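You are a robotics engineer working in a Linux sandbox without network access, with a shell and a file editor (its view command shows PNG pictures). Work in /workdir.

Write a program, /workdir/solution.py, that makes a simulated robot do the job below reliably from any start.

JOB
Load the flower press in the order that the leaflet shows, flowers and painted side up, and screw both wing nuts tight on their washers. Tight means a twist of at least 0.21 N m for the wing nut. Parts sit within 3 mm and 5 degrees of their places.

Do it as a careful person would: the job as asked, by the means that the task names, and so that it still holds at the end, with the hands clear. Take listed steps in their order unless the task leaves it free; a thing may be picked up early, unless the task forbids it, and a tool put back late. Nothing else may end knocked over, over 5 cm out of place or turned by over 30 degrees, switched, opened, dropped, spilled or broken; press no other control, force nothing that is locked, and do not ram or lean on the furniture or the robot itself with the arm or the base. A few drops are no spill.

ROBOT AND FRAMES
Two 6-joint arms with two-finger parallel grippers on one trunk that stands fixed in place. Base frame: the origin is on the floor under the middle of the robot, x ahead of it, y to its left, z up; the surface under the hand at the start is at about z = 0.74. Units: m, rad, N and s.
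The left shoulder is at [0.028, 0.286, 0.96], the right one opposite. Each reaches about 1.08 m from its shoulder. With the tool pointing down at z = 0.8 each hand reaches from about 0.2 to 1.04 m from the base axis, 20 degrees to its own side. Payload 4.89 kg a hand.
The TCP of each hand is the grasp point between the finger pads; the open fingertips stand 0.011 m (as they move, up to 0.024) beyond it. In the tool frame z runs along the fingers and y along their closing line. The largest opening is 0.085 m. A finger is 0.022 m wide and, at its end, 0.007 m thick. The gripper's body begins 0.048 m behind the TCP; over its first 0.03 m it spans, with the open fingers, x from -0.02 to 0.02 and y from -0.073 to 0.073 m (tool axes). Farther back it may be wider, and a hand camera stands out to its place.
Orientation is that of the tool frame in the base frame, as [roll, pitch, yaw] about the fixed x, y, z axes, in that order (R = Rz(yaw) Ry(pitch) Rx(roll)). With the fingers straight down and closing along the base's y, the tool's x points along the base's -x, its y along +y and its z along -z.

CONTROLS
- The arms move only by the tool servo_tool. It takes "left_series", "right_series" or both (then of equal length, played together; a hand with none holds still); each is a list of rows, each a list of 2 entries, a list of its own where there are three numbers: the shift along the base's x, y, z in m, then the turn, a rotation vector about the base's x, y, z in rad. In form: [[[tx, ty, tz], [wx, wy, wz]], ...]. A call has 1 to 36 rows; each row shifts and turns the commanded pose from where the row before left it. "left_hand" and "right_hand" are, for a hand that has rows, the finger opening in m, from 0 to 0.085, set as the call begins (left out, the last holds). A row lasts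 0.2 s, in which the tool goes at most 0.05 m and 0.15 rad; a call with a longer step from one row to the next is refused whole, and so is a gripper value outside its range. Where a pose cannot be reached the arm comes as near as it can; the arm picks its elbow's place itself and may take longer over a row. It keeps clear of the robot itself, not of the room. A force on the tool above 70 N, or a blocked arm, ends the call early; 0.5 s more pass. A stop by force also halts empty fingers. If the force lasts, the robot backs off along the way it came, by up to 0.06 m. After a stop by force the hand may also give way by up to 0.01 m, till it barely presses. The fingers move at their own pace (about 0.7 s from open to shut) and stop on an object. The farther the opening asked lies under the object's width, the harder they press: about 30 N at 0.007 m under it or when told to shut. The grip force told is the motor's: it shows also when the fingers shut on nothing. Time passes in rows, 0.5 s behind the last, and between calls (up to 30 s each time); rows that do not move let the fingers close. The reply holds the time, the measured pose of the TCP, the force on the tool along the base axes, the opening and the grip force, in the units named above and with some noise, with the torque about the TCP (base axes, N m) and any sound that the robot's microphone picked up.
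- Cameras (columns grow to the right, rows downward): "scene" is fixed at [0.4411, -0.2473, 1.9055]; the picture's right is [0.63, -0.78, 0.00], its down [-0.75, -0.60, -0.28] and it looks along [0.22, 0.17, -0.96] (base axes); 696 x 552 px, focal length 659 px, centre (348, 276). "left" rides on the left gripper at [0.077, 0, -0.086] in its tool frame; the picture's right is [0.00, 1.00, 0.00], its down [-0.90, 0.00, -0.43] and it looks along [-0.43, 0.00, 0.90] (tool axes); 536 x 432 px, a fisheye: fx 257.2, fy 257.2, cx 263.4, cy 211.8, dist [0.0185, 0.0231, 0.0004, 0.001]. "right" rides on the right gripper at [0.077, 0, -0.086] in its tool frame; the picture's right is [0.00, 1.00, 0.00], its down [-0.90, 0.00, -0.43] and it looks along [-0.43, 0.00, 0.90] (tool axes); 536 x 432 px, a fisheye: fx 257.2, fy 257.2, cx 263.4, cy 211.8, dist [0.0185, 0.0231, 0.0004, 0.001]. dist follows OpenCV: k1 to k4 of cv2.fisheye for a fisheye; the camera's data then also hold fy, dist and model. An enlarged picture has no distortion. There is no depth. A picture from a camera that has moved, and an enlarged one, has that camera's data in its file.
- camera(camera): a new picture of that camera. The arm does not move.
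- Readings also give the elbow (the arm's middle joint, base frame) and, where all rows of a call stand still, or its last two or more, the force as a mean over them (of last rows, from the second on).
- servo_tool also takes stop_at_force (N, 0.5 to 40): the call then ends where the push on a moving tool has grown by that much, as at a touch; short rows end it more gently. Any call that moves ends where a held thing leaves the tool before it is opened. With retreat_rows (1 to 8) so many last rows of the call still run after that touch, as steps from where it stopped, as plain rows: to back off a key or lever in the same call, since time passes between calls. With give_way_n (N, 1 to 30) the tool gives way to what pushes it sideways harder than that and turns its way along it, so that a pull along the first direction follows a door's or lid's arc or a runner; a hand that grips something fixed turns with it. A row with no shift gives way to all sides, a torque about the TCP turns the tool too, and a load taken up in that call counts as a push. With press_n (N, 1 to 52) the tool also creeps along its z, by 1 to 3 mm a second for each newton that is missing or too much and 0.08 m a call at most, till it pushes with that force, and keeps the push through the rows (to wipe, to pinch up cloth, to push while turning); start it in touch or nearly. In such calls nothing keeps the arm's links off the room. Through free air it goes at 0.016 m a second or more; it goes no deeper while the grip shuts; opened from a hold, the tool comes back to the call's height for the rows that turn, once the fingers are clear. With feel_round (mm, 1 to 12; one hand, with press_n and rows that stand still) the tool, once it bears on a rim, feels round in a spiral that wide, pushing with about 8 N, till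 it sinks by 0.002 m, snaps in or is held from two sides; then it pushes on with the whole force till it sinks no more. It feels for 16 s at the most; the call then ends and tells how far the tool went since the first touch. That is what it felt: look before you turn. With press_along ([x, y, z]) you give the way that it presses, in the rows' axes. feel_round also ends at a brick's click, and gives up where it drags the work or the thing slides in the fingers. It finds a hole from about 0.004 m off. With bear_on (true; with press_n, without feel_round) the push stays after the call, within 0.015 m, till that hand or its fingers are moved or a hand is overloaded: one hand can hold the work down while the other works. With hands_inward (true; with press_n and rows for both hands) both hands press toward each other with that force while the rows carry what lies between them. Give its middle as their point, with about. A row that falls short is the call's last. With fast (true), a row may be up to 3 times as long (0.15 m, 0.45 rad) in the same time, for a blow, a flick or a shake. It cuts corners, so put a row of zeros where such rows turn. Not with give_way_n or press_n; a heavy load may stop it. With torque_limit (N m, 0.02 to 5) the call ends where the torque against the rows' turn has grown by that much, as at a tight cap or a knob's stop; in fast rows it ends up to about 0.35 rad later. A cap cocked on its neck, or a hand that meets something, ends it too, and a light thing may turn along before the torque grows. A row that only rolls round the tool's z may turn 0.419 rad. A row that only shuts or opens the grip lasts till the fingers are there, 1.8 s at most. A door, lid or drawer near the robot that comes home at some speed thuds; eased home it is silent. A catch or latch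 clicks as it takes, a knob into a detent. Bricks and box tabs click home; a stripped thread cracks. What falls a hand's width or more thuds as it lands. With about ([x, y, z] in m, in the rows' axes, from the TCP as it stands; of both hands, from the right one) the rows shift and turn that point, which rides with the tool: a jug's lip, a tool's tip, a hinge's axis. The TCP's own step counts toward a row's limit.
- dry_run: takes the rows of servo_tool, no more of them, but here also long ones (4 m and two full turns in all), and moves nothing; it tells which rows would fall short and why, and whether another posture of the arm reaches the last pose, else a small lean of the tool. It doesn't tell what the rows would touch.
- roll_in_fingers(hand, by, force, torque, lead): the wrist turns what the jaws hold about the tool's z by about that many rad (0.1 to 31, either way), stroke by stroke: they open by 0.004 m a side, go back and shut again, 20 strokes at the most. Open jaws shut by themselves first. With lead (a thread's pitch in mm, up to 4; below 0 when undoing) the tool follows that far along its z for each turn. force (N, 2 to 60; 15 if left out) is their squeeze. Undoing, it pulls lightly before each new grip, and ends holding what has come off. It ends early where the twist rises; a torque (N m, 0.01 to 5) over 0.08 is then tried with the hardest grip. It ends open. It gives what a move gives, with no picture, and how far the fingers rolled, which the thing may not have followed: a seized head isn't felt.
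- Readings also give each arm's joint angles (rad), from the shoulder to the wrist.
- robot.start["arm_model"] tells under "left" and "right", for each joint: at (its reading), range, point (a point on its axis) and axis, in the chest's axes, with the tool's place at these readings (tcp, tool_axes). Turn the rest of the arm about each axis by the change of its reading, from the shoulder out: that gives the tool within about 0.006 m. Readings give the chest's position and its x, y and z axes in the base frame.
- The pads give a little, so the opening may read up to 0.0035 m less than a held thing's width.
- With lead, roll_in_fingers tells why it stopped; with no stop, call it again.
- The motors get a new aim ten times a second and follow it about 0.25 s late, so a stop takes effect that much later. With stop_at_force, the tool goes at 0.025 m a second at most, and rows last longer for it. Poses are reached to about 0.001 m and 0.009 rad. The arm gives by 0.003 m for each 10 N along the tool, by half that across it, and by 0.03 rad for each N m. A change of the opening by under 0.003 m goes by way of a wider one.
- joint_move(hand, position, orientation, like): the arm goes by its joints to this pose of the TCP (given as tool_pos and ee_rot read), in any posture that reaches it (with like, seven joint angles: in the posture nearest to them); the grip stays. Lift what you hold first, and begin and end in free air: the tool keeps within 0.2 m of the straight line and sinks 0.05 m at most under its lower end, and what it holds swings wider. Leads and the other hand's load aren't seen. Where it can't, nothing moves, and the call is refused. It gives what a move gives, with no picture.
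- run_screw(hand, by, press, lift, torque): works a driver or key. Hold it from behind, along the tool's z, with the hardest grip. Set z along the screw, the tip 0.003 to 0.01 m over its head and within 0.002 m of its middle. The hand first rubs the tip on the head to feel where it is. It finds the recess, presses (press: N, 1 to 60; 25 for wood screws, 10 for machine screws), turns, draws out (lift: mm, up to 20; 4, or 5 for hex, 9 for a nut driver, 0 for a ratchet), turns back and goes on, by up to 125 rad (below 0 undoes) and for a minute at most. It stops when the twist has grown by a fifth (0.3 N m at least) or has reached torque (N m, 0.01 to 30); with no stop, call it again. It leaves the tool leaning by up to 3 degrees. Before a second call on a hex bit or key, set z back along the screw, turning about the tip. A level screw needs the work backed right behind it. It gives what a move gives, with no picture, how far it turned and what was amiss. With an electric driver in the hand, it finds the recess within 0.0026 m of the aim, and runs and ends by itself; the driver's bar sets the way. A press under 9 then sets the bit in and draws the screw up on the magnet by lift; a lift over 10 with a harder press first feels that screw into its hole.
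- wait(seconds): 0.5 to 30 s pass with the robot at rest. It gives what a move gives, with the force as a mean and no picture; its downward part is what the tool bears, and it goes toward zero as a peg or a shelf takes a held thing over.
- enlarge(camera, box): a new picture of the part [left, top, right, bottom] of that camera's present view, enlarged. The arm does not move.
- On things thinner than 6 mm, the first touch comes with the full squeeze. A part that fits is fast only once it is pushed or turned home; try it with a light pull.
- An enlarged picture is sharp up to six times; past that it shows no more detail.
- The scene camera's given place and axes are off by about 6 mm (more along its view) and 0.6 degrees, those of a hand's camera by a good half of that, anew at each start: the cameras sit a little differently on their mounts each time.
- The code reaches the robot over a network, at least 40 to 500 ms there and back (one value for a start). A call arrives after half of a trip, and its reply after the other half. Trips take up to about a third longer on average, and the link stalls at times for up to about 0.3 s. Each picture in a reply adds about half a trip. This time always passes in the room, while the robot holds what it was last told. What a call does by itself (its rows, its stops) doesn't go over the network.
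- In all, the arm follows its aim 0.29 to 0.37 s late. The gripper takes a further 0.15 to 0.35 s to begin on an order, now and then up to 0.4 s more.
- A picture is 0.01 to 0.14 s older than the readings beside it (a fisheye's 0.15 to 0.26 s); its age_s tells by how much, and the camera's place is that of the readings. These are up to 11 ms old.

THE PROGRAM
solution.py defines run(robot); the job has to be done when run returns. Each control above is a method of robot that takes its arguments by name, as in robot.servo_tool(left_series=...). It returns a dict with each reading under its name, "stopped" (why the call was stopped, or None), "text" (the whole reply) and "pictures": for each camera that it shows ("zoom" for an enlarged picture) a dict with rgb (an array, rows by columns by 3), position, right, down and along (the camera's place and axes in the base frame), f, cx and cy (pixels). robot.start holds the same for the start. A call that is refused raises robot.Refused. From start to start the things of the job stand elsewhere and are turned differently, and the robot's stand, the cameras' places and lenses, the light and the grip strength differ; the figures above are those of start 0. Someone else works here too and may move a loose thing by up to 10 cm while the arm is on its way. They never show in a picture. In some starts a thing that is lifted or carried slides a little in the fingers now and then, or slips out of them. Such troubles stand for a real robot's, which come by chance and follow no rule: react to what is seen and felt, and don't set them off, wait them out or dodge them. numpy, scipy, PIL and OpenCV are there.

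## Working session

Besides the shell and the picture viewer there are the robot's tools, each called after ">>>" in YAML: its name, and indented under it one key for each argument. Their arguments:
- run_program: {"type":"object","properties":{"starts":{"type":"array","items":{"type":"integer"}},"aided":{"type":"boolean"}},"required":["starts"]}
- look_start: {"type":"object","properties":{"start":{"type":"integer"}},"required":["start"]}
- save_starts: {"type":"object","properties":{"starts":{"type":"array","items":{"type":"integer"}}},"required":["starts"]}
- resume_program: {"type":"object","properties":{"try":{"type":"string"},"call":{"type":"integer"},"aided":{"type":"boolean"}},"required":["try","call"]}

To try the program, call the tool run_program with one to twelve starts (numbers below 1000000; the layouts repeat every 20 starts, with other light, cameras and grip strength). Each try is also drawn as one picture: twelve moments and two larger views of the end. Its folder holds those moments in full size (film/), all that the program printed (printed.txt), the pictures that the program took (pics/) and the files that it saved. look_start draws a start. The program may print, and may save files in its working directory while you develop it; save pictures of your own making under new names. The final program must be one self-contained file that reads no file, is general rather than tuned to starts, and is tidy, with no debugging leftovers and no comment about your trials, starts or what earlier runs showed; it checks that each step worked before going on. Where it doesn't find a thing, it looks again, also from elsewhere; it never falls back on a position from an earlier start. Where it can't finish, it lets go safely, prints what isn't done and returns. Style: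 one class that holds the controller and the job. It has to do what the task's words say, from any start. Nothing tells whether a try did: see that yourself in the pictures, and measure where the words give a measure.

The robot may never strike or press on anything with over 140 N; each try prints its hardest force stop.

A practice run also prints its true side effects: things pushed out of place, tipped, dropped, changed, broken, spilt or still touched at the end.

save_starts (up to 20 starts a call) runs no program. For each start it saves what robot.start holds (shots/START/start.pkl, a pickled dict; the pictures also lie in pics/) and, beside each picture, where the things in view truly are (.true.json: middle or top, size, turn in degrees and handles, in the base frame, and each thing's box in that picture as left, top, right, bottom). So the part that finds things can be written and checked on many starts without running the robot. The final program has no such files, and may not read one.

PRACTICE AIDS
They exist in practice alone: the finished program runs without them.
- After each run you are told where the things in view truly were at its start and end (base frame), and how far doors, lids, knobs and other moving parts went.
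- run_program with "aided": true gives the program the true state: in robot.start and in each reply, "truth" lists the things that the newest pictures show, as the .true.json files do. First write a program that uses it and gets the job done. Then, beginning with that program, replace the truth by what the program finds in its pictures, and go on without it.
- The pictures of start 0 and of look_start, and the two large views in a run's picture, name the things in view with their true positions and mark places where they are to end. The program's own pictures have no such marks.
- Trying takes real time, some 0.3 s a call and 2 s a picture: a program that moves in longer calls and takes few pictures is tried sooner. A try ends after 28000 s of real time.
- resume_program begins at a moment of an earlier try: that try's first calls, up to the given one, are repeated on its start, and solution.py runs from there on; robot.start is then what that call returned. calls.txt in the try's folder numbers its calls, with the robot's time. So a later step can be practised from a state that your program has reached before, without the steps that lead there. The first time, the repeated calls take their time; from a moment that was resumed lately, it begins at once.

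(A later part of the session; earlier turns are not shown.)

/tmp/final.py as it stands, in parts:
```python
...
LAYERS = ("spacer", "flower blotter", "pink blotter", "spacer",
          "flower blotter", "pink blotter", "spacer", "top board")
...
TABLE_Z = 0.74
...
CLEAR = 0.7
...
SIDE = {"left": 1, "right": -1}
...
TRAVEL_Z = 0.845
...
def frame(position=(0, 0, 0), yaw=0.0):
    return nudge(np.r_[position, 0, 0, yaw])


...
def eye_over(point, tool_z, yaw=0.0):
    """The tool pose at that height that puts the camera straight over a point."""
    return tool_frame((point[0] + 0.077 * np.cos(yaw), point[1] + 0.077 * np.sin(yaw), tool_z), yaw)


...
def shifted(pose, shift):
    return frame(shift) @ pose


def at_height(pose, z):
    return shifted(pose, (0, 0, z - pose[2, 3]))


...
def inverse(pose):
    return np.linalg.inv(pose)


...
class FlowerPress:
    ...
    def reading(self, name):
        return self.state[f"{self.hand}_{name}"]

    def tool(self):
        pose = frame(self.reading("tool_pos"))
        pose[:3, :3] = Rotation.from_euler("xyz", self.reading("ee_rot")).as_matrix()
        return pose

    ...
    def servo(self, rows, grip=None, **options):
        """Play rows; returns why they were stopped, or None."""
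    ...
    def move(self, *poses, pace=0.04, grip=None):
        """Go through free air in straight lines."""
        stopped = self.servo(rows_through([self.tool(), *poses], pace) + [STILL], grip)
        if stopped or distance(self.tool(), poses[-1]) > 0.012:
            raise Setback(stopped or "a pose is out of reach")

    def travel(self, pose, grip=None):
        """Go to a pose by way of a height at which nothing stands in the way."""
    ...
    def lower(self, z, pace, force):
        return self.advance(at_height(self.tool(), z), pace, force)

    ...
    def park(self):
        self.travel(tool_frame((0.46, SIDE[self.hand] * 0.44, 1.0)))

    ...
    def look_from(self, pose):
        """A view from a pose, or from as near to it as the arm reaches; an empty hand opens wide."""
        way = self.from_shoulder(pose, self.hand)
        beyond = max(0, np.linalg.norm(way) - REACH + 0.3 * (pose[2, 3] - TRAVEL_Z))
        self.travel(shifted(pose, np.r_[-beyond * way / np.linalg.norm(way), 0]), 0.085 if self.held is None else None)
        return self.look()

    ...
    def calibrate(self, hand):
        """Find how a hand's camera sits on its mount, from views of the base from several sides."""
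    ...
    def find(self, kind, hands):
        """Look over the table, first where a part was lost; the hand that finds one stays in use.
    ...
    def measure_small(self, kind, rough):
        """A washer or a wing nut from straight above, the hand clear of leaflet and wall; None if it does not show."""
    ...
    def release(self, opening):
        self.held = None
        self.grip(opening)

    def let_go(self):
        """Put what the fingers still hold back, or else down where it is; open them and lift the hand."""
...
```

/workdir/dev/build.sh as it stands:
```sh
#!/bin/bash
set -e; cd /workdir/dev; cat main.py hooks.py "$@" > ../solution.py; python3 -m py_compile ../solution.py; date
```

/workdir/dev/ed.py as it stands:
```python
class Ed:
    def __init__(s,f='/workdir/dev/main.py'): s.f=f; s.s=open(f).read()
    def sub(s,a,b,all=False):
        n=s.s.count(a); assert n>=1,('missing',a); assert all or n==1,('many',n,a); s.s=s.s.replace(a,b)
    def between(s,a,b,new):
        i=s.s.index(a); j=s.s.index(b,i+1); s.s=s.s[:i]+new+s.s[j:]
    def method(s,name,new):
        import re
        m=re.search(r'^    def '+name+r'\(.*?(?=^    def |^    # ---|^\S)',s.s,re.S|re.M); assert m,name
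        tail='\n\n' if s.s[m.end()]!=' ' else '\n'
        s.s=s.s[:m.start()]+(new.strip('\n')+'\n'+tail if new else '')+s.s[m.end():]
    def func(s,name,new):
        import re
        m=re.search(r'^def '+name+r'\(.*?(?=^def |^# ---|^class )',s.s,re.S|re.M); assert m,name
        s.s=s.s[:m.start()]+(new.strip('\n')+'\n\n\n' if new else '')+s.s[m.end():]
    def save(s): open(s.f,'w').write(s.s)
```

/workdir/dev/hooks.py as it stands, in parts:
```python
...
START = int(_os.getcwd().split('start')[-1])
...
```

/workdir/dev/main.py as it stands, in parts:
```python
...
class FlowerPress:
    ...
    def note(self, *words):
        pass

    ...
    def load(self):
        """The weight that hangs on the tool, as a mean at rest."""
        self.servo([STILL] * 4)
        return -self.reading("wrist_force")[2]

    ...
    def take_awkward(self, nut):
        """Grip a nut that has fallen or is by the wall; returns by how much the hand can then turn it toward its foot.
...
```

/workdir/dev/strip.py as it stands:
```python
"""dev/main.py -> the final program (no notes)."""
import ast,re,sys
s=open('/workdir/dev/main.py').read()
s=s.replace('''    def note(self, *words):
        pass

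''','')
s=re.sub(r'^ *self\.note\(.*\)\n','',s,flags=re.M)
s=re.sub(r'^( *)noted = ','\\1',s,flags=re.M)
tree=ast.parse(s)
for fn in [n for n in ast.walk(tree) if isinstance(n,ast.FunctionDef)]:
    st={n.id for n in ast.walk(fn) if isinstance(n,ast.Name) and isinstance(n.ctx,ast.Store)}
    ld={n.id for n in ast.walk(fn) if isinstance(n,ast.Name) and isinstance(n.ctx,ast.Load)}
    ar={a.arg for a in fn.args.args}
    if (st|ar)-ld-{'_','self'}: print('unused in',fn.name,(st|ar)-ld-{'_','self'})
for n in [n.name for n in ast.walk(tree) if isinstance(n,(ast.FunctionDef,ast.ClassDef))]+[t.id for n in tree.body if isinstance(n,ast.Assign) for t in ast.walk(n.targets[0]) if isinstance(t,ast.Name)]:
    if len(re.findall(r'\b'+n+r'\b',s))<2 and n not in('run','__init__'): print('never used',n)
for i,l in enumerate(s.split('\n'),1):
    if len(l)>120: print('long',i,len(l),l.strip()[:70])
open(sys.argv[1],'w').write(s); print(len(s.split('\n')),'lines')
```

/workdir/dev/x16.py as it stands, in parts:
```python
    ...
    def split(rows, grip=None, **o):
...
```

```bash
cd /workdir; for s in 400 410 415 416 403 405 406 407; do echo "== $s"; grep -E "RESULT|harness|stopped: stopped in row [0-9]+ .*blocked" runs/044_start$s/log.txt | sed 's/^\[[^]]*\] //' | cut -c1-150; done; for s in 270 375 376 380; do echo "== $s"; sed -n '/setting on wing nut 1/,$p' runs/044_start$s/log.txt | grep -E "SETBACK|fallen:|set down|STEP|small wing" | cut -c1-140; done
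```

```text
== 400
RESULT [0.768 0.117 1.   ] yaw 0.43 OK [-0.025  0.001  0.009]
harness no wing nut is in sight
    d.note('harness', s); d.let_go(); nut = d.find('wing nut', ['right'])
== 410
RESULT [0.609 0.107 1.   ] yaw 1.41 OK [-0.025  0.001  0.009]
RESULT [0.604 0.205 1.   ] yaw -0.2 OK [-0.021  0.002  0.009]
RESULT [0.531 0.161 1.   ] yaw -0.0 OK [-0.023  0.001  0.009]
RESULT [0.54 0.19 1.  ] yaw -0.31 OK [-0.027 -0.001  0.009]
RESULT [0.603 0.072 1.   ] yaw -0.01 OK [-0.026 -0.002  0.009]
harness the part has slipped out of the fingers
RESULT [ 0.571 -0.417  1.   ] yaw 0.2 OK [-0.023 -0.     0.009]
== 415
RESULT [0.774 0.131 1.   ] yaw 1.52 OK [-0.024 -0.     0.009]
harness the wing nut is not on the top board
RESULT [ 0.73 -0.41  1.  ] yaw -0.0 OK [-0.025 -0.     0.009]
RESULT [0.781 0.157 1.   ] yaw -0.21 OK [-0.025 -0.002  0.009]
RESULT [0.718 0.187 1.   ] yaw -0.22 OK [-0.023 -0.001  0.009]
RESULT [0.791 0.066 1.   ] yaw 1.27 OK [-0.032 -0.005  0.009]
RESULT [0.702 0.203 1.   ] yaw -0.21 OK [-0.031 -0.003  0.009]
== 416
RESULT [0.756 0.111 1.   ] yaw -0.63 OK [-0.023  0.001  0.009]
RESULT [ 0.52  -0.588  1.   ] yaw -0.69 FAIL the part has slipped out of the fingers
RESULT [0.739 0.176 1.   ] yaw -1.56 OK [-0.022  0.003  0.009]
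harness no wing nut is in sight
    d.note('harness', s); d.let_go(); nut = d.find('wing nut', ['right'])
== 403
RESULT [ 0.543 -0.381  1.   ] yaw 1.4 OK [-0.026  0.001  0.009]
RESULT [ 0.544 -0.382  1.   ] yaw -0.76 OK [-0.024  0.     0.009]
RESULT [ 0.542 -0.381  1.   ] yaw -0.47 OK [-0.029 -0.006  0.009]
RESULT [ 0.545 -0.38   1.   ] yaw 0.85 OK [-0.025 -0.003  0.009]
RESULT [ 0.542 -0.379  1.   ] yaw 1.19 OK [-0.023 -0.     0.009]
RESULT [ 0.545 -0.384  1.   ] yaw 1.47 OK [-0.023  0.001  0.009]
RESULT [ 0.543 -0.383  1.   ] yaw 0.7 FAIL the part has slipped out of the fingers
harness the part has slipped out of the fingers
RESULT [ 0.729 -0.5    1.   ] yaw -0.31 FAIL a pose is out of reach
== 405
RESULT [ 0.424 -0.198  1.   ] yaw -1.2 OK [-0.024 -0.002  0.009]
RESULT [ 0.423 -0.198  1.   ] yaw -1.36 OK [-0.024 -0.003  0.009]
RESULT [ 0.424 -0.2    1.   ] yaw 1.41 OK [-0.024 -0.001  0.009]
RESULT [ 0.423 -0.199  1.   ] yaw 0.67 OK [-0.024 -0.002  0.009]
RESULT [ 0.422 -0.198  1.   ] yaw 1.0 OK [-0.022 -0.     0.009]
RESULT [ 0.424 -0.199  1.   ] yaw 1.03 OK [-0.027 -0.     0.009]
RESULT [ 0.424 -0.199  1.   ] yaw 0.34 OK [-0.025  0.     0.009]
RESULT [ 0.425 -0.198  1.   ] yaw 0.51 OK [-0.023  0.001  0.009]
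== 406
RESULT [ 0.564 -0.355  1.   ] yaw -0.5 OK [-0.028 -0.     0.009]
RESULT [ 0.565 -0.355  1.   ] yaw -0.24 OK [-0.026  0.001  0.009]
RESULT [ 0.564 -0.355  1.   ] yaw -0.25 OK [-0.023  0.001  0.009]
RESULT [ 0.564 -0.356  1.   ] yaw -0.3 OK [-0.025  0.001  0.009]
RESULT [ 0.564 -0.354  1.   ] yaw -0.58 OK [-0.023  0.002  0.009]
RESULT [ 0.565 -0.354  1.   ] yaw -1.15 OK [-0.028  0.001  0.009]
RESULT [ 0.564 -0.356  1.   ] yaw -1.37 OK [-0.027 -0.003  0.009]
RESULT [ 0.565 -0.355  1.   ] yaw -1.1 OK [-0.023 -0.001  0.009]
== 407
RESULT [ 0.455 -0.427  1.   ] yaw -0.75 OK [-0.026 -0.007  0.009]
RESULT [ 0.459 -0.428  1.   ] yaw 0.48 OK [-0.027  0.003  0.009]
RESULT [ 0.456 -0.427  1.   ] yaw -1.18 OK [-0.024  0.001  0.009]
RESULT [ 0.456 -0.426  1.   ] yaw 0.96 OK [-0.026  0.002  0.009]
RESULT [ 0.457 -0.426  1.   ] yaw 0.13 OK [-0.024  0.002  0.009]
RESULT [ 0.456 -0.425  1.   ] yaw -0.4 OK [-0.025  0.003  0.009]
RESULT [ 0.456 -0.429  1.   ] yaw 0.75 OK [-0.025 -0.004  0.009]
RESULT [ 0.453 -0.429  1.   ] yaw 0.55 OK [-0.024  0.001  0.009]
== 270
[279 495s v87] STEP setting on wing nut 1
[284 504s v90] small wing nut [ 0.6085 -0.5534  0.7486] 1.413 support 0.95
[291 515s v94] small wing nut [ 0.608  -0.5532  0.7486] 1.415 support 0.95
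[298 532s v94] fallen: corner [ 0.608  -0.5532  0.7414] 1.57 0.0 0.0131 45.1
[304 548s v94] set down: short 0.0056 0.0131
[309 557s v96] small wing nut [ 0.5703 -0.027   0.7933] -1.377 support 0.91
[326 584s v100] small wing nut [ 0.5762 -0.12    0.8005] -1.367 support 0.91
[326 584s v100] STEP setting on wing nut 2
[332 595s v103] small wing nut [ 0.4685 -0.0115  0.7482] 0.867 support 0.92
[338 601s v107] small wing nut [ 0.4685 -0.0113  0.7482] 0.864 support 0.9
[355 628s v111] small wing nut [0.5695 0.0195 0.8005] 0.845 support 0.92
== 375
[260 426s v84] STEP setting on wing nut 1
[266 437s v87] small wing nut [ 0.7732 -0.555   0.7479] 1.521 support 0.95
[273 451s v91] small wing nut [ 0.7732 -0.5551  0.7482] 1.521 support 0.92
[280 467s v91] fallen: corner [ 0.7732 -0.5551  0.7412] 1.57 0.0 0.0129 28.1
[291 489s v91] fallen: corner [ 0.7732 -0.5551  0.7411] 1.87 0.0 0.0125 27.9
[297 504s v91] set down: short 0.005 0.0125
[302 515s v93] small wing nut [ 0.7298 -0.0162  0.7934] -1.156 support 0.9
[318 537s v97] small wing nut [ 0.8226 -0.0092  0.8008] -1.153 support 0.91
[318 537s v97] STEP setting on wing nut 2
[326 550s v101] small wing nut [ 0.5417 -0.0341  0.748 ] -1.191 support 0.9
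[332 558s v105] small wing nut [ 0.5416 -0.0341  0.748 ] -1.192 support 0.9
[350 589s v109] small wing nut [ 0.6824 -0.0177  0.8006] -1.191 support 0.91
== 376
[252 517s v82] STEP setting on wing nut 1
[261 535s v86] small wing nut [ 0.7565 -0.6199  0.7482] -0.633 support 0.92
[268 547s v90] small wing nut [ 0.756  -0.6201  0.7486] -0.633 support 0.92
[275 567s v90] fallen: corner [ 0.756  -0.6201  0.7413] 1.57 0.0 0.0124 37.2
[281 584s v90] set down: short 0.006 0.0124
[286 597s v92] small wing nut [ 0.6843 -0.0898  0.7934] -0.546 support 0.94
[302 625s v96] small wing nut [ 0.7029 -0.1798  0.8005] -0.556 support 0.96
[302 625s v96] STEP setting on wing nut 2
[307 635s v99] small wing nut [ 0.6887 -0.1111  0.7972] -1.523 support 0.28
[313 647s v102] small wing nut [0.5201 0.0795 0.7488] -0.693 support 0.94
[319 655s v106] small wing nut [0.5203 0.0797 0.7488] -0.693 support 0.92
[335 685s v110] small wing nut [ 0.6736 -0.0422  0.8006] -0.689 support 0.94
== 380
[246 494s v80] STEP setting on wing nut 1
[252 508s v83] small wing nut [ 0.7682 -0.5681  0.7478] 0.432 support 0.94
[259 523s v87] small wing nut [ 0.7681 -0.568   0.7482] 0.433 support 0.94
[267 543s v87] fallen: corner [ 0.7681 -0.568   0.7414] 1.57 0.0 0.0127 34.7
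[273 560s v87] set down: short 0.0062 0.0127
[278 573s v89] small wing nut [ 0.7578 -0.0714  0.7933] -0.657 support 0.92
[294 600s v93] small wing nut [ 0.8331 -0.015   0.801 ] -0.658 support 0.95
[294 600s v93] STEP setting on wing nut 2
[302 615s v97] small wing nut [0.7409 0.4551 0.748 ] 1.29 support 0.9
[308 629s v101] small wing nut [0.741  0.4552 0.7481] 1.29 support 0.91
[323 660s v105] small wing nut [ 0.7205 -0.1001  0.8012] 1.261 support 0.78
```

```bash
cd /workdir; for s in 416 403 410; do echo "== $s"; grep -B9 -m1 -E "FAIL the part|harness the part" runs/044_start$s/log.txt | cut -c1-170; done; echo == 415; grep -B7 -m1 "harness" runs/044_start415/log.txt | cut -c1-170;  echo == 375; grep -A6 -m1 "fallen: corner" runs/044_start375/log.txt | cut -c1-170; echo; cat runs/044_start*/log.txt | grep -E "\] pull" | awk '{print $NF}' | sort | uniq -c; cat runs/044_start*/log.txt | grep -E "\] pull.*True" | cut -c1-100 | head -20; cat runs/044_start*/log.txt | grep "fallen: corner" | awk '{printf "%s ", $(NF-1)}'
```

```text
== 416
[92 154s v30] small wing nut [ 0.7189 -0.5064  0.7885] -1.548 support 0.26
[94 158s v31] wing nut [([0.517, 0.074, 0.753], 0.0, 1.25), ([0.617, -0.546, 0.753], 0.0, 0.58)]
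[96 162s v32] wing nut [([0.52, 0.08, 0.753], 0.0, 1.19)]
[97 162s v33] small wing nut [0.5201 0.08   0.748 ] -0.692 support 0.92
[104 173s v33] settled 3 [ 0.   0.  -0.3 -0.   0.4 -3. ]
[105 179s v33] stopped: stopped in row 29 (right hand): the force on the tool changed by as much as was asked; the [0.5191, 0.0874, 0.763]
[106 181s v33] fallen: corner [0.5201 0.08   0.7412] 1.57 0.0 0.012 23.7
[106 181s v33] grip 0.012 23.7 [0.0, 0.8, 3.2] [-11.96   0.    21.29]
[108 184s v33] pull -0.1 [-0.1, 0.4, 0.4] False
[111 191s v33] RESULT [ 0.52  -0.588  1.   ] yaw -0.69 FAIL the part has slipped out of the fingers
== 403
[245 453s v34] settled 0 [ 0.   0.1 -0.3  2.   1.   7.2]
[247 461s v34] fallen: corner [ 0.5431 -0.0914  0.7412] 1.57 0.0 0.0123 31.4
[247 461s v34] grip 0.0123 31.4 [-0.8, 1.0, 8.7] [-12.31   0.    20.65]
[249 464s v34] pull -1.3 [0.4, 0.0, 0.3] True
[257 473s v34] settled 1 [-0.3 -0.3 -0.2 -1.6 -1.6 -3.4]
[258 480s v34] stopped: stopped in row 29 (right hand): the force on the tool changed by as much as was asked; the [0.5419, -0.083, 0.7631]
[259 481s v34] fallen: corner [ 0.5431 -0.0914  0.7413] 1.87 0.0 0.0128 31.5
[259 481s v34] grip 0.0128 31.5 [-0.1, 0.8, 3.6] [-11.49   0.    21.85]
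[261 484s v34] pull -0.1 [-0.3, 0.6, -0.2] False
[264 491s v34] RESULT [ 0.543 -0.383  1.   ] yaw 0.7 FAIL the part has slipped out of the fingers
== 410
[268 502s v36] stopped: stopped in row 9 (right hand): the force on the tool changed by as much as was asked; the  [0.5675, -0.0189, 0.7917]
[268 502s v36] set down: short 0.0172 0.0321
[272 510s v37] wing nut [([0.571, -0.026, 0.764], 0.0, 1.1)]
[273 510s v38] small wing nut [ 0.5707 -0.0263  0.7649] 0.371 support 0.95
[273 510s v38] RESULT [0.603 0.072 1.   ] yaw -0.01 OK [-0.026 -0.002  0.009]
[276 516s v38] settled 1 [-0.1  0.3 -0.3 -2.2  1.3 -0.2]
[277 518s v38] take depth 0.0 along 0 lean 0.0 of -0.0005
[278 519s v38] grip 0.0026 27.3 [0.9, 0.0, 0.4] [ 0.31  0.   24.37]
[281 524s v38] stopped: stopped in row 1 (right hand): the held thing left the tool; the commanded pose is now the [0.5724, -0.0288, 0.8024]
[281 524s v38] harness the part has slipped out of the fingers
== 415
[50 95s v12] small wing nut [ 0.7305 -0.0146  0.765 ] -1.245 support 0.92
[50 95s v12] RESULT [0.774 0.131 1.   ] yaw 1.52 OK [-0.024 -0.     0.009]
[53 101s v12] settled 1 [-0.3 -0.5 -0.4 -4.7  7.5 -4.8]
[54 103s v12] take depth -0.0003 along 0 lean 0.0 of -0.0005
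[55 104s v12] grip 0.0031 18.0 [0.1, -0.3, -0.3] [ 0.38  0.   24.43]
[58 111s v12] stopped: stopped in row 7 (right hand): the force on the tool changed by as much as was asked; the  [0.7307, -0.0151, 0.7891]
[62 118s v13] wing nut []
[62 118s v13] harness the wing nut is not on the top board
== 375
[280 467s v91] fallen: corner [ 0.7732 -0.5551  0.7412] 1.57 0.0 0.0129 28.1
[280 467s v91] grip 0.0129 28.1 [-1.0, -0.2, 3.8] [-12.24   0.    20.73]
[282 470s v91] pull -0.8 [0.1, 0.1, -1.1] True
[289 481s v91] settled 0 [ 0.1  0.2 -0.5  0.3 -1.   3.6]
[290 487s v91] stopped: stopped in row 29 (right hand): the force on the tool changed by as much as was asked; the [0.7709, -0.5469, 0.7629]
[291 489s v91] fallen: corner [ 0.7732 -0.5551  0.7411] 1.87 0.0 0.0125 27.9
[291 489s v91] grip 0.0125 27.9 [0.6, 0.5, 2.7] [-11.68   0.    22.07]

     66 False
     17 True
[282 470s v91] pull -0.8 [0.1, 0.1, -1.1] True
[33 48s v10] pull -0.7 [-1.0, -0.4, -0.8] True
[125 223s v22] pull -0.2 [-0.6, 0.9, -0.8] True
[137 244s v22] pull -0.7 [-0.3, -0.7, -0.6] True
[208 385s v30] pull -0.5 [0.4, -0.6, -0.5] True
[249 464s v34] pull -1.3 [0.4, 0.0, 0.3] True
[28 50s v10] pull -1.3 [-0.6, 0.5, -0.2] True
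[218 467s v34] pull -1.3 [-0.2, 0.0, -0.9] True
[229 490s v34] pull -1.1 [0.0, -0.4, -0.2] True
[91 185s v18] pull -0.7 [1.1, 0.9, -1.1] True
[131 271s v22] pull -0.1 [0.4, -0.2, -0.8] True
[129 238s v23] pull -1.1 [-0.6, -0.2, -0.6] True
[140 260s v23] pull -0.5 [-0.3, 0.3, -0.7] True
[183 340s v27] pull -0.9 [-0.4, 0.2, -0.2] True
[29 50s v10] pull -0.3 [-0.2, 0.6, -0.8] True
[211 437s v33] pull -1.0 [0.0, 0.1, -0.4] True
[321 674s v46] pull 0.5 [0.1, 0.1, -1.4] True
0.0131 0.0129 0.0125 0.0124 0.0127 0.0126 0.0129 0.0319 0.0127 0.0126 0.013 0.0124 0.0124 0.0125 0.0123 0.0126 0.0124 0.0123 0.0128 0.0257 0.0317 0.0124 0.0129 0.0125 0.0128 0.0127 0.0125 0.0126 0.0309 0.0322 0.0129 0.0123 0.0125 0.0319 0.0319 0.0123 0.031 0.0125 0.0123 0.0124 0.013 0.0125 0.0124 0.0125 0.0125 0.0124 0.0321 0.0124 0.0126 0.0128 0.0126 0.032 0.0322 0.032 0.0321 0.0315 0.0313 0.032 0.0314 0.0314 0.0318 0.0321 0.0317 0.0318 0.0128 0.0127 0.0317 0.032 0.0319 0.0319 0.0322 0.0123 0.0122 0.0125 0.0322 0.032 0.0122 0.0121 0.0124 0.0321 0.012 0.0116 0.0128 0.0127 
```

```bash
cd /workdir/dev; python3 - <<'E'
import pickle, numpy as np
T=pickle.load(open('truth20.pkl','rb'))
spots=[(x+0.03,s*y) for x,y in ((0.57, 0.30), (0.68, 0.26), (0.43, 0.24), (0.55, 0.06)) for s in (1,-1)]
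for k in range(20):
    for x in T[k]:
        if 'nut' in x['name']:
            c=np.array(x['centre'][:2])
            worst=max(min(np.linalg.norm(c+0.1*np.array([np.cos(a),np.sin(a)])-s) for s in spots) for a in np.linspace(0,6.28,36))
            st=min(np.hypot(c[0]-0.028,c[1]-s*0.286) for s in (1,-1))
            if worst>0.27 or c[0]>0.7 or c[0]<0.42: print(k,c.round(3),round(worst,3),'stretch',round(st,3))
E
```

```text
0 [0.741 0.455] 0.297 stretch 0.733
0 [ 0.768 -0.568] 0.413 stretch 0.792
1 [ 0.481 -0.444] 0.286 stretch 0.48
2 [ 0.739 -0.221] 0.149 stretch 0.714
9 [0.708 0.406] 0.243 stretch 0.691
10 [ 0.609 -0.553] 0.353 stretch 0.639
13 [0.661 0.471] 0.282 stretch 0.659
13 [ 0.714 -0.064] 0.233 stretch 0.721
15 [ 0.774 -0.555] 0.402 stretch 0.793
16 [ 0.756 -0.62 ] 0.456 stretch 0.801
18 [ 0.386 -0.005] 0.293 stretch 0.455
```

```bash
cd /workdir; cat > solution.py <<'E'
import numpy as np
STILL=[[0,0,0],[0,0,0]]
def run(robot):
    r=robot.servo_tool(right_series=[STILL]*4); print([k for k in r if 'right' in k or 'mean' in k]); print('\n'.join(l for l in r['text'].split('\n') if 'force' in l))
    for n in (1,4,10):
        print(n, np.round(np.std([robot.servo_tool(right_series=[STILL]*n)['right_wrist_force'] for _ in range(12)],0),2))
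    rs=[robot.wait(seconds=1.0) for _ in range(12)]
    print([k for k in rs[0] if 'right' in k or 'mean' in k]); print('\n'.join(l for l in rs[0]['text'].split('\n') if 'force' in l))
    print('wait', np.round(np.std([r['right_wrist_force'] for r in rs],0),2))
E
```

```text
(no output)
```

>>> run_program:
  starts: [403]
  aided: true

```text
start 403: the program ran to its end; ended at 79 s after 49 calls; force stops 0; side effects: none; picture: runs/045_start403/film.png
truly, at the start (base frame, m): flower press base middle [0.71, -0.023, 0.77], turned 156.0 degrees; corrugated spacer middle [0.672, 0.15, 0.764], turned 7.0 degrees; flower blotter middle [0.662, 0.228, 0.763], turned 7.0 degrees; pink blotter middle [0.71, -0.253, 0.763], turned -19.0 degrees; corrugated spacer middle [0.685, -0.326, 0.764], turned -19.0 degrees; flower blotter middle [0.635, -0.474, 0.763], turned -19.0 degrees; pink blotter middle [0.643, 0.382, 0.763], turned 7.0 degrees; corrugated spacer middle [0.653, 0.305, 0.764], turned 7.0 degrees; press top board middle [0.66, -0.4, 0.767], turned -19.0 degrees; washer middle [0.553, 0.153, 0.762], turned -83.0 degrees; washer middle [0.593, -0.231, 0.762], turned -109.0 degrees; wing nut middle [0.543, -0.093, 0.749], turned -100.0 degrees; wing nut middle [0.515, 0.05, 0.749], turned -170.0 degrees; blotter tray middle [0.636, 0.264, 0.753], turned -83.0 degrees; spacer tray middle [0.652, -0.356, 0.753], turned -109.0 degrees
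truly, at the end (base frame, m): flower press base middle [0.71, -0.023, 0.77], turned 156.0 degrees; corrugated spacer middle [0.672, 0.15, 0.764], turned 7.0 degrees; flower blotter middle [0.662, 0.228, 0.763], turned 7.0 degrees; pink blotter middle [0.71, -0.253, 0.763], turned -19.0 degrees; corrugated spacer middle [0.685, -0.326, 0.764], turned -19.0 degrees; flower blotter middle [0.635, -0.474, 0.763], turned -19.0 degrees; pink blotter middle [0.643, 0.382, 0.763], turned 7.0 degrees; corrugated spacer middle [0.653, 0.305, 0.764], turned 7.0 degrees; press top board middle [0.66, -0.4, 0.767], turned -19.0 degrees; washer middle [0.553, 0.153, 0.762], turned -83.0 degrees; washer middle [0.593, -0.231, 0.762], turned -109.0 degrees; wing nut middle [0.543, -0.093, 0.749], turned -100.0 degrees; wing nut middle [0.515, 0.05, 0.749], turned -170.0 degrees; blotter tray middle [0.636, 0.264, 0.753], turned -83.0 degrees; spacer tray middle [0.652, -0.356, 0.753], turned -109.0 degrees
['left_mean force', 'right_tool_pos', 'right_ee_rot', 'right_wrist_force', 'right_mean force', 'right_wrist_torque', 'right_width', 'right_grasp_force', 'right_joint angles', 'right_elbow', "right joints allow a turn about the tool's z of"]
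left_wrist_force: [1.0, -0.5, 0.3]
left_mean force: [-0.05, 0.15, -0.11]
left_grasp_force: 0.1
right_wrist_force: [0.2, -0.7, 0.0]
right_mean force: [-0.07, -0.33, 0.2]
right_grasp_force: 0.1
1 [0.3  0.38 0.41]
4 [0.44 0.4  0.53]
10 [0.52 0.5  0.29]
['left_mean force', 'right_tool_pos', 'right_ee_rot', 'right_wrist_force', 'right_mean force', 'right_wrist_torque', 'right_width', 'right_grasp_force', 'right_joint angles', 'right_elbow']
left_wrist_force: [0.7, 0.2, -0.3]
left_mean force: [0.15, -0.06, -0.14]
left_grasp_force: 0.0
right_wrist_force: [0.3, -1.0, -0.2]
right_mean force: [0.22, -0.03, 0.0]
right_grasp_force: 0.0
wait [0.56 0.51 0.29]
```

```bash
cd /workdir/dev; cat > e33.py <<'E'
from ed import Ed
e = Ed()
e.sub('''        self.servo([STILL] * 4)
        return -self.reading("wrist_force")[2]
''', '''        self.state = self.robot.wait(seconds=1.0)
        return -self.reading("mean force")[2]
''')
e.sub('''self.note("pull", round(own_weight, 2), self.reading("wrist_force"), caught)''', '''self.note("pull", round(own_weight, 2), self.reading("mean force"), caught)''')
e.sub('''        spots = [(hand, (x, SIDE[hand] * y), 1.0, 0.36, least) for least in (CLEAR * (kind not in LAYERS), 0)
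                 for x, y in ((0.57, 0.30), (0.68, 0.26), (0.43, 0.24), (0.55, 0.06)) for hand in hands]
''', '''        places = [(hand, (x, SIDE[hand] * y))
                  for x, y in ((0.57, 0.30), (0.68, 0.26), (0.43, 0.24), (0.55, 0.06)) for hand in hands]
        places.append(("right", (0.68, min(self.right_edge + 0.04, -0.36))))
        spots = [(*place, 1.0, 0.36, least) for least in (CLEAR * (kind not in LAYERS), 0) for place in places]
''')
e.save()
E
python3 e33.py; python3 strip.py /tmp/final.py; grep -n "hasattr\|print(" /tmp/final.py
cat > x21.py <<'E'
# far wall nut: put there by the robot, then found by the search; pull readings
import random as _rd
_rng = _rd.Random(START)
def script(d):
    T = _pk.load(open('/workdir/dev/truth20.pkl', 'rb'))[START % 20]
    edge = min(t['centre'][1] for t in T if 'blotter' in t['name'] and 'tray' not in t['name'])
    d.far_edge = max(t['centre'][0] for t in T if ('blotter' in t['name'] or 'base' in t['name']) and 'tray' not in t['name'])
    nuts = sorted((t['centre'] for t in T if 'nut' in t['name']), key=lambda c: c[1])
    d.right_edge = edge
    d.calibrate('right')
    d.layers = ['spacer']
    if START % 20 not in (0, 10, 15, 16):
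        d.look_from(eye_over((0.68, min(edge + 0.04, -0.36)), 1.0)); d.note('RESULT looked', d.reading('tool_pos'))
        return
    spot = nuts[0]
    nut = d.measure_small('wing nut', frame((spot[0], spot[1], 0.753)))
    for k in range(4):
        try:
            d.take_awkward(nut)
            a = _rng.uniform(-1.2, 1.2)
            place = frame((min(spot[0] + 0.1 * np.sin(a), 0.855), max(spot[1] - 0.1 * np.cos(a), edge - 0.21), TABLE_Z), 1.57)
            d.move(at_height(d.tool(), 0.85))
            d.travel(shifted(place, (0, 0, 0.015)) @ inverse(d.held)); d.lower((place @ inverse(d.held))[2, 3] - 0.005, 0.003, 2); d.release(0.046)
            d.move(at_height(d.tool(), TRAVEL_Z))
            d.park()
            measure = d.measure_small
            d.measure_small = lambda kind, rough: measure(kind, rough) if rough[1, 3] < edge else None
            nut = d.find('wing nut', ['right'])
            d.measure_small = measure
            d.note('RESULT put', np.round(place[:2, 3], 3), 'found', np.round(nut[:3, 3], 3), round(edge - nut[1, 3], 3))
        except Setback as s:
            d.note('RESULT FAIL', np.round(place[:2, 3], 3), s); d.let_go(); break
E
./build.sh x21.py
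```

```text
unused in bolt_outline {'eye'}
unused in nut_outline {'eye'}
unused in washer_lies {'laid'}
unused in nut_stands {'laid'}
1443 lines
1430:                print(f"Stopped: {trouble}. Not done: " + ", ".join(name for name, *_ in steps[index:]))
1433:            print("The press is loaded and both wing nuts are tight.")
1438:                print(f"The hand could not withdraw as planned: {setback}")
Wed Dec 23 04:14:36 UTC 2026
```

>>> run_program:
  starts: [420,430,435,436,440,456,424,427]
  aided: true

```text
start 420: the program ran to its end; ended at 167 s after 107 calls; force stops 0; side effects: none; picture: runs/046_start420/film.png
truly, at the start (base frame, m): flower press base middle [0.777, -0.057, 0.77], turned 37.0 degrees; corrugated spacer middle [0.726, 0.104, 0.764], turned -3.0 degrees; flower blotter middle [0.73, 0.182, 0.763], turned -3.0 degrees; pink blotter middle [0.719, -0.217, 0.763], turned -2.0 degrees; corrugated spacer middle [0.716, -0.295, 0.764], turned -2.0 degrees; flower blotter middle [0.709, -0.451, 0.763], turned -2.0 degrees; pink blotter middle [0.739, 0.338, 0.763], turned -3.0 degrees; corrugated spacer middle [0.735, 0.26, 0.764], turned -3.0 degrees; press top board middle [0.713, -0.373, 0.767], turned -2.0 degrees; washer middle [0.609, 0.128, 0.762], turned -93.0 degrees; washer middle [0.6, -0.229, 0.762], turned -92.0 degrees; wing nut middle [0.741, 0.455, 0.749], turned -106.0 degrees; wing nut middle [0.768, -0.568, 0.749], turned -155.0 degrees; spacer tray middle [0.692, -0.333, 0.753], turned -92.0 degrees; blotter tray middle [0.711, 0.222, 0.753], turned -93.0 degrees
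truly, at the end (base frame, m): flower press base middle [0.777, -0.057, 0.77], turned 37.0 degrees; corrugated spacer middle [0.726, 0.104, 0.764], turned -3.0 degrees; flower blotter middle [0.73, 0.182, 0.763], turned -3.0 degrees; pink blotter middle [0.719, -0.217, 0.763], turned -2.0 degrees; corrugated spacer middle [0.716, -0.295, 0.764], turned -2.0 degrees; flower blotter middle [0.709, -0.451, 0.763], turned -2.0 degrees; pink blotter middle [0.739, 0.338, 0.763], turned -3.0 degrees; corrugated spacer middle [0.735, 0.26, 0.764], turned -3.0 degrees; press top board middle [0.713, -0.373, 0.767], turned -2.0 degrees; washer middle [0.609, 0.128, 0.762], turned -93.0 degrees; washer middle [0.6, -0.229, 0.762], turned -92.0 degrees; wing nut middle [0.741, 0.455, 0.749], turned -106.0 degrees; wing nut middle [0.716, -0.653, 0.749], turned -108.0 degrees; spacer tray middle [0.692, -0.333, 0.753], turned -92.0 degrees; blotter tray middle [0.711, 0.222, 0.753], turned -93.0 degrees

start 430: the program ran to its end; ended at 178 s after 101 calls; force stops 0; side effects: none; picture: runs/046_start430/film.png
truly, at the start (base frame, m): flower press base middle [0.573, -0.051, 0.77], turned -87.0 degrees; corrugated spacer middle [0.608, 0.132, 0.764], turned 8.0 degrees; flower blotter middle [0.597, 0.209, 0.763], turned 8.0 degrees; pink blotter middle [0.562, -0.213, 0.763], turned 1.0 degrees; corrugated spacer middle [0.563, -0.291, 0.764], turned 1.0 degrees; flower blotter middle [0.565, -0.447, 0.763], turned 1.0 degrees; pink blotter middle [0.574, 0.363, 0.763], turned 8.0 degrees; corrugated spacer middle [0.585, 0.286, 0.764], turned 8.0 degrees; press top board middle [0.564, -0.369, 0.767], turned 1.0 degrees; washer middle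 [0.489, 0.132, 0.762], turned -82.0 degrees; washer middle [0.444, -0.232, 0.762], turned -89.0 degrees; wing nut middle [0.469, -0.011, 0.749], turned -130.0 degrees; wing nut middle [0.609, -0.554, 0.749], turned 81.0 degrees; spacer tray middle [0.541, -0.33, 0.753], turned -89.0 degrees; blotter tray middle [0.569, 0.245, 0.753], turned -82.0 degrees; flower press leaflet middle [0.87, -0.01, 0.873], turned -101.0 degrees
truly, at the end (base frame, m): flower press base middle [0.573, -0.051, 0.77], turned -87.0 degrees; corrugated spacer middle [0.608, 0.132, 0.764], turned 8.0 degrees; flower blotter middle [0.597, 0.209, 0.763], turned 8.0 degrees; pink blotter middle [0.562, -0.213, 0.763], turned 1.0 degrees; corrugated spacer middle [0.563, -0.291, 0.764], turned 1.0 degrees; flower blotter middle [0.565, -0.447, 0.763], turned 1.0 degrees; pink blotter middle [0.574, 0.363, 0.763], turned 8.0 degrees; corrugated spacer middle [0.585, 0.286, 0.764], turned 8.0 degrees; press top board middle [0.564, -0.369, 0.767], turned 1.0 degrees; washer middle [0.489, 0.132, 0.762], turned -82.0 degrees; washer middle [0.444, -0.232, 0.762], turned -89.0 degrees; wing nut middle [0.469, -0.011, 0.749], turned -130.0 degrees; wing nut middle [0.545, -0.631, 0.749], turned 76.0 degrees; spacer tray middle [0.541, -0.33, 0.753], turned -89.0 degrees; blotter tray middle [0.569, 0.245, 0.753], turned -82.0 degrees

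start 435: the program ran to its end; ended at 154 s after 94 calls; force stops 0; side effects: none; picture: runs/046_start435/film.png
truly, at the start (base frame, m): flower press base middle [0.755, -0.013, 0.77], turned -177.0 degrees; corrugated spacer middle [0.734, 0.15, 0.764], turned 3.0 degrees; flower blotter middle [0.73, 0.228, 0.763], turned 3.0 degrees; pink blotter middle [0.713, -0.192, 0.763], turned -1.0 degrees; corrugated spacer middle [0.712, -0.27, 0.764], turned -1.0 degrees; flower blotter middle [0.709, -0.426, 0.763], turned -1.0 degrees; pink blotter middle [0.722, 0.384, 0.763], turned 3.0 degrees; corrugated spacer middle [0.726, 0.306, 0.764], turned 3.0 degrees; press top board middle [0.71, -0.348, 0.767], turned -1.0 degrees; washer middle [0.616, 0.161, 0.762], turned -87.0 degrees; washer middle [0.595, -0.207, 0.762], turned -91.0 degrees; wing nut middle [0.542, -0.034, 0.749], turned 112.0 degrees; wing nut middle [0.774, -0.556, 0.749], turned 87.0 degrees; blotter tray middle [0.706, 0.266, 0.753], turned -87.0 degrees; spacer tray middle [0.689, -0.308, 0.753], turned -91.0 degrees
truly, at the end (base frame, m): flower press base middle [0.755, -0.013, 0.77], turned -177.0 degrees; corrugated spacer middle [0.734, 0.15, 0.764], turned 3.0 degrees; flower blotter middle [0.73, 0.228, 0.763], turned 3.0 degrees; pink blotter middle [0.713, -0.192, 0.763], turned -1.0 degrees; corrugated spacer middle [0.712, -0.27, 0.764], turned -1.0 degrees; flower blotter middle [0.709, -0.426, 0.763], turned -1.0 degrees; pink blotter middle [0.722, 0.384, 0.763], turned 3.0 degrees; corrugated spacer middle [0.726, 0.306, 0.764], turned 3.0 degrees; press top board middle [0.71, -0.348, 0.767], turned -1.0 degrees; washer middle [0.616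, 0.161, 0.762], turned -87.0 degrees; washer middle [0.595, -0.207, 0.762], turned -91.0 degrees; wing nut middle [0.542, -0.034, 0.749], turned 112.0 degrees; wing nut middle [0.955, -0.587, 0.749], turned 87.0 degrees; spacer tray middle [0.689, -0.308, 0.753], turned -91.0 degrees; blotter tray middle [0.706, 0.266, 0.753], turned -87.0 degrees

start 436: the program ran to its end; ended at 95 s after 63 calls; force stops 0; side effects: none; picture: runs/046_start436/film.png
truly, at the start (base frame, m): flower press base middle [0.688, -0.11, 0.77], turned -78.0 degrees; corrugated spacer middle [0.749, 0.108, 0.764], turned 8.0 degrees; flower blotter middle [0.739, 0.185, 0.763], turned 8.0 degrees; pink blotter middle [0.749, -0.274, 0.763], turned 1.0 degrees; corrugated spacer middle [0.75, -0.352, 0.764], turned 1.0 degrees; flower blotter middle [0.753, -0.508, 0.763], turned 1.0 degrees; pink blotter middle [0.719, 0.34, 0.763], turned 8.0 degrees; corrugated spacer middle [0.729, 0.263, 0.764], turned 8.0 degrees; press top board middle [0.752, -0.43, 0.767], turned 1.0 degrees; washer middle [0.63, 0.109, 0.762], turned -82.0 degrees; washer middle [0.631, -0.293, 0.762], turned -89.0 degrees; wing nut middle [0.52, 0.08, 0.749], turned 140.0 degrees; wing nut middle [0.756, -0.62, 0.749], turned -36.0 degrees; spacer tray middle [0.729, -0.391, 0.753], turned -89.0 degrees; blotter tray middle [0.712, 0.221, 0.753], turned -82.0 degrees
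truly, at the end (base frame, m): flower press base middle [0.688, -0.11, 0.77], turned -78.0 degrees; corrugated spacer middle [0.749, 0.108, 0.764], turned 8.0 degrees; flower blotter middle [0.739, 0.185, 0.763], turned 8.0 degrees; pink blotter middle [0.749, -0.274, 0.763], turned 1.0 degrees; corrugated spacer middle [0.75, -0.352, 0.764], turned 1.0 degrees; flower blotter middle [0.753, -0.508, 0.763], turned 1.0 degrees; pink blotter middle [0.719, 0.34, 0.763], turned 8.0 degrees; corrugated spacer middle [0.729, 0.263, 0.764], turned 8.0 degrees; press top board middle [0.752, -0.43, 0.767], turned 1.0 degrees; washer middle [0.63, 0.109, 0.762], turned -82.0 degrees; washer middle [0.631, -0.293, 0.762], turned -89.0 degrees; wing nut middle [0.52, 0.08, 0.749], turned 140.0 degrees; wing nut middle [0.727, -0.718, 0.749], turned -79.0 degrees; spacer tray middle [0.729, -0.391, 0.753], turned -89.0 degrees; blotter tray middle [0.712, 0.221, 0.753], turned -82.0 degrees

start 440: the program ran to its end; ended at 220 s after 125 calls; force stops 0; side effects: none; picture: runs/046_start440/film.png
truly, at the start (base frame, m): flower press base middle [0.777, -0.057, 0.77], turned 37.0 degrees; corrugated spacer middle [0.726, 0.104, 0.764], turned -3.0 degrees; flower blotter middle [0.73, 0.182, 0.763], turned -3.0 degrees; pink blotter middle [0.719, -0.217, 0.763], turned -2.0 degrees; corrugated spacer middle [0.716, -0.295, 0.764], turned -2.0 degrees; flower blotter middle [0.71, -0.45, 0.763], turned -2.0 degrees; pink blotter middle [0.739, 0.338, 0.763], turned -3.0 degrees; corrugated spacer middle [0.735, 0.26, 0.764], turned -3.0 degrees; press top board middle [0.713, -0.373, 0.767], turned -2.0 degrees; washer middle [0.609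, 0.128, 0.762], turned -93.0 degrees; washer middle [0.6, -0.229, 0.762], turned -92.0 degrees; wing nut middle [0.741, 0.455, 0.749], turned -106.0 degrees; wing nut middle [0.768, -0.567, 0.749], turned -155.0 degrees; spacer tray middle [0.692, -0.333, 0.753], turned -92.0 degrees; blotter tray middle [0.711, 0.222, 0.753], turned -93.0 degrees
truly, at the end (base frame, m): flower press base middle [0.777, -0.057, 0.77], turned 37.0 degrees; corrugated spacer middle [0.726, 0.104, 0.764], turned -3.0 degrees; flower blotter middle [0.73, 0.182, 0.763], turned -3.0 degrees; pink blotter middle [0.719, -0.217, 0.763], turned -2.0 degrees; corrugated spacer middle [0.716, -0.295, 0.764], turned -2.0 degrees; flower blotter middle [0.71, -0.45, 0.763], turned -2.0 degrees; pink blotter middle [0.739, 0.338, 0.763], turned -3.0 degrees; corrugated spacer middle [0.735, 0.26, 0.764], turned -3.0 degrees; press top board middle [0.713, -0.373, 0.767], turned -2.0 degrees; washer middle [0.609, 0.128, 0.762], turned -93.0 degrees; washer middle [0.6, -0.229, 0.762], turned -92.0 degrees; wing nut middle [0.741, 0.455, 0.749], turned -106.0 degrees; wing nut middle [0.719, -0.658, 0.749], turned -89.0 degrees; spacer tray middle [0.692, -0.333, 0.753], turned -92.0 degrees; blotter tray middle [0.711, 0.222, 0.753], turned -93.0 degrees; star ornament middle [0.663, -0.3, 0.55], turned -90.0 degrees

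start 456: the program ran to its end; ended at 297 s after 173 calls; force stops 0; side effects: none; picture: runs/046_start456/film.png
truly, at the start (base frame, m): flower press base middle [0.688, -0.11, 0.77], turned -78.0 degrees; corrugated spacer middle [0.749, 0.108, 0.764], turned 8.0 degrees; flower blotter middle [0.739, 0.186, 0.763], turned 8.0 degrees; pink blotter middle [0.749, -0.274, 0.763], turned 1.0 degrees; corrugated spacer middle [0.751, -0.352, 0.764], turned 1.0 degrees; flower blotter middle [0.753, -0.508, 0.763], turned 1.0 degrees; pink blotter middle [0.719, 0.34, 0.763], turned 8.0 degrees; corrugated spacer middle [0.729, 0.263, 0.764], turned 8.0 degrees; press top board middle [0.752, -0.43, 0.767], turned 1.0 degrees; washer middle [0.63, 0.11, 0.762], turned -82.0 degrees; washer middle [0.631, -0.293, 0.762], turned -89.0 degrees; wing nut middle [0.52, 0.08, 0.749], turned 140.0 degrees; wing nut middle [0.756, -0.619, 0.749], turned -36.0 degrees; spacer tray middle [0.729, -0.391, 0.753], turned -89.0 degrees; blotter tray middle [0.712, 0.221, 0.753], turned -82.0 degrees
truly, at the end (base frame, m): flower press base middle [0.688, -0.11, 0.77], turned -78.0 degrees; corrugated spacer middle [0.749, 0.108, 0.764], turned 8.0 degrees; flower blotter middle [0.739, 0.186, 0.763], turned 8.0 degrees; pink blotter middle [0.749, -0.274, 0.763], turned 1.0 degrees; corrugated spacer middle [0.751, -0.352, 0.764], turned 1.0 degrees; flower blotter middle [0.753, -0.508, 0.763], turned 1.0 degrees; pink blotter middle [0.719, 0.34, 0.763], turned 8.0 degrees; corrugated spacer middle [0.729, 0.263, 0.764], turned 8.0 degrees; press top board middle [0.752, -0.43, 0.767], turned 1.0 degrees; washer middle [0.63, 0.11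, 0.762], turned -82.0 degrees; washer middle [0.631, -0.293, 0.762], turned -89.0 degrees; wing nut middle [0.52, 0.08, 0.749], turned 140.0 degrees; wing nut middle [0.82, -0.697, 0.749], turned -72.0 degrees; spacer tray middle [0.729, -0.391, 0.753], turned -89.0 degrees; blotter tray middle [0.712, 0.221, 0.753], turned -82.0 degrees

start 424: the program ran to its end; ended at 30 s after 19 calls; force stops 0; side effects: none; picture: runs/046_start424/film.png
truly, at the start (base frame, m): flower press base middle [0.658, 0.087, 0.77], turned 165.0 degrees; corrugated spacer middle [0.664, 0.235, 0.764], turned -7.0 degrees; flower blotter middle [0.674, 0.312, 0.763], turned -7.0 degrees; pink blotter middle [0.632, -0.092, 0.763], turned 17.0 degrees; corrugated spacer middle [0.655, -0.166, 0.764], turned 17.0 degrees; flower blotter middle [0.702, -0.315, 0.763], turned 17.0 degrees; pink blotter middle [0.693, 0.467, 0.763], turned -7.0 degrees; corrugated spacer middle [0.683, 0.39, 0.764], turned -7.0 degrees; press top board middle [0.679, -0.241, 0.767], turned 17.0 degrees; washer middle [0.549, 0.266, 0.762], turned -97.0 degrees; washer middle [0.524, -0.143, 0.762], turned -73.0 degrees; wing nut middle [0.542, 0.304, 0.757], turned 143.0 degrees; wing nut middle [0.566, -0.269, 0.757], turned -37.0 degrees; blotter tray middle [0.657, 0.354, 0.753], turned -97.0 degrees; spacer tray middle [0.646, -0.21, 0.753], turned -73.0 degrees
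truly, at the end (base frame, m): flower press base middle [0.658, 0.087, 0.77], turned 165.0 degrees; corrugated spacer middle [0.664, 0.235, 0.764], turned -7.0 degrees; flower blotter middle [0.674, 0.312, 0.763], turned -7.0 degrees; pink blotter middle [0.632, -0.092, 0.763], turned 17.0 degrees; corrugated spacer middle [0.655, -0.166, 0.764], turned 17.0 degrees; flower blotter middle [0.702, -0.315, 0.763], turned 17.0 degrees; pink blotter middle [0.693, 0.467, 0.763], turned -7.0 degrees; corrugated spacer middle [0.683, 0.39, 0.764], turned -7.0 degrees; press top board middle [0.679, -0.241, 0.767], turned 17.0 degrees; washer middle [0.549, 0.266, 0.762], turned -97.0 degrees; washer middle [0.524, -0.143, 0.762], turned -73.0 degrees; wing nut middle [0.542, 0.304, 0.757], turned 143.0 degrees; wing nut middle [0.566, -0.269, 0.757], turned -37.0 degrees; spacer tray middle [0.646, -0.21, 0.753], turned -73.0 degrees; blotter tray middle [0.657, 0.354, 0.753], turned -97.0 degrees

start 427: the program ran to its end; ended at 32 s after 19 calls; force stops 0; side effects: none; picture: runs/046_start427/film.png
truly, at the start (base frame, m): flower press base middle [0.651, 0.042, 0.77], turned 36.0 degrees; corrugated spacer middle [0.642, 0.217, 0.764], turned -1.0 degrees; flower blotter middle [0.644, 0.295, 0.763], turned -1.0 degrees; pink blotter middle [0.661, -0.22, 0.763], turned 2.0 degrees; corrugated spacer middle [0.663, -0.298, 0.764], turned 2.0 degrees; flower blotter middle [0.667, -0.454, 0.763], turned 2.0 degrees; pink blotter middle [0.647, 0.451, 0.763], turned -1.0 degrees; corrugated spacer middle [0.646, 0.373, 0.764], turned -1.0 degrees; press top board middle [0.665, -0.376, 0.767], turned 2.0 degrees; washer middle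 [0.525, 0.236, 0.762], turned -91.0 degrees; washer middle [0.544, -0.241, 0.762], turned -88.0 degrees; wing nut middle [0.442, 0.333, 0.749], turned 151.0 degrees; wing nut middle [0.456, -0.027, 0.749], turned 137.0 degrees; spacer tray middle [0.642, -0.338, 0.753], turned -88.0 degrees; blotter tray middle [0.623, 0.334, 0.753], turned -91.0 degrees; flower press leaflet middle [0.897, 0.076, 0.873], turned -91.0 degrees
truly, at the end (base frame, m): flower press base middle [0.651, 0.042, 0.77], turned 36.0 degrees; corrugated spacer middle [0.642, 0.217, 0.764], turned -1.0 degrees; flower blotter middle [0.644, 0.295, 0.763], turned -1.0 degrees; pink blotter middle [0.661, -0.22, 0.763], turned 2.0 degrees; corrugated spacer middle [0.663, -0.298, 0.764], turned 2.0 degrees; flower blotter middle [0.667, -0.454, 0.763], turned 2.0 degrees; pink blotter middle [0.647, 0.451, 0.763], turned -1.0 degrees; corrugated spacer middle [0.646, 0.373, 0.764], turned -1.0 degrees; press top board middle [0.665, -0.376, 0.767], turned 2.0 degrees; washer middle [0.525, 0.236, 0.762], turned -91.0 degrees; washer middle [0.544, -0.241, 0.762], turned -88.0 degrees; wing nut middle [0.442, 0.333, 0.749], turned 151.0 degrees; wing nut middle [0.456, -0.027, 0.749], turned 137.0 degrees; spacer tray middle [0.642, -0.338, 0.753], turned -88.0 degrees; blotter tray middle [0.623, 0.334, 0.753], turned -91.0 degrees
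```

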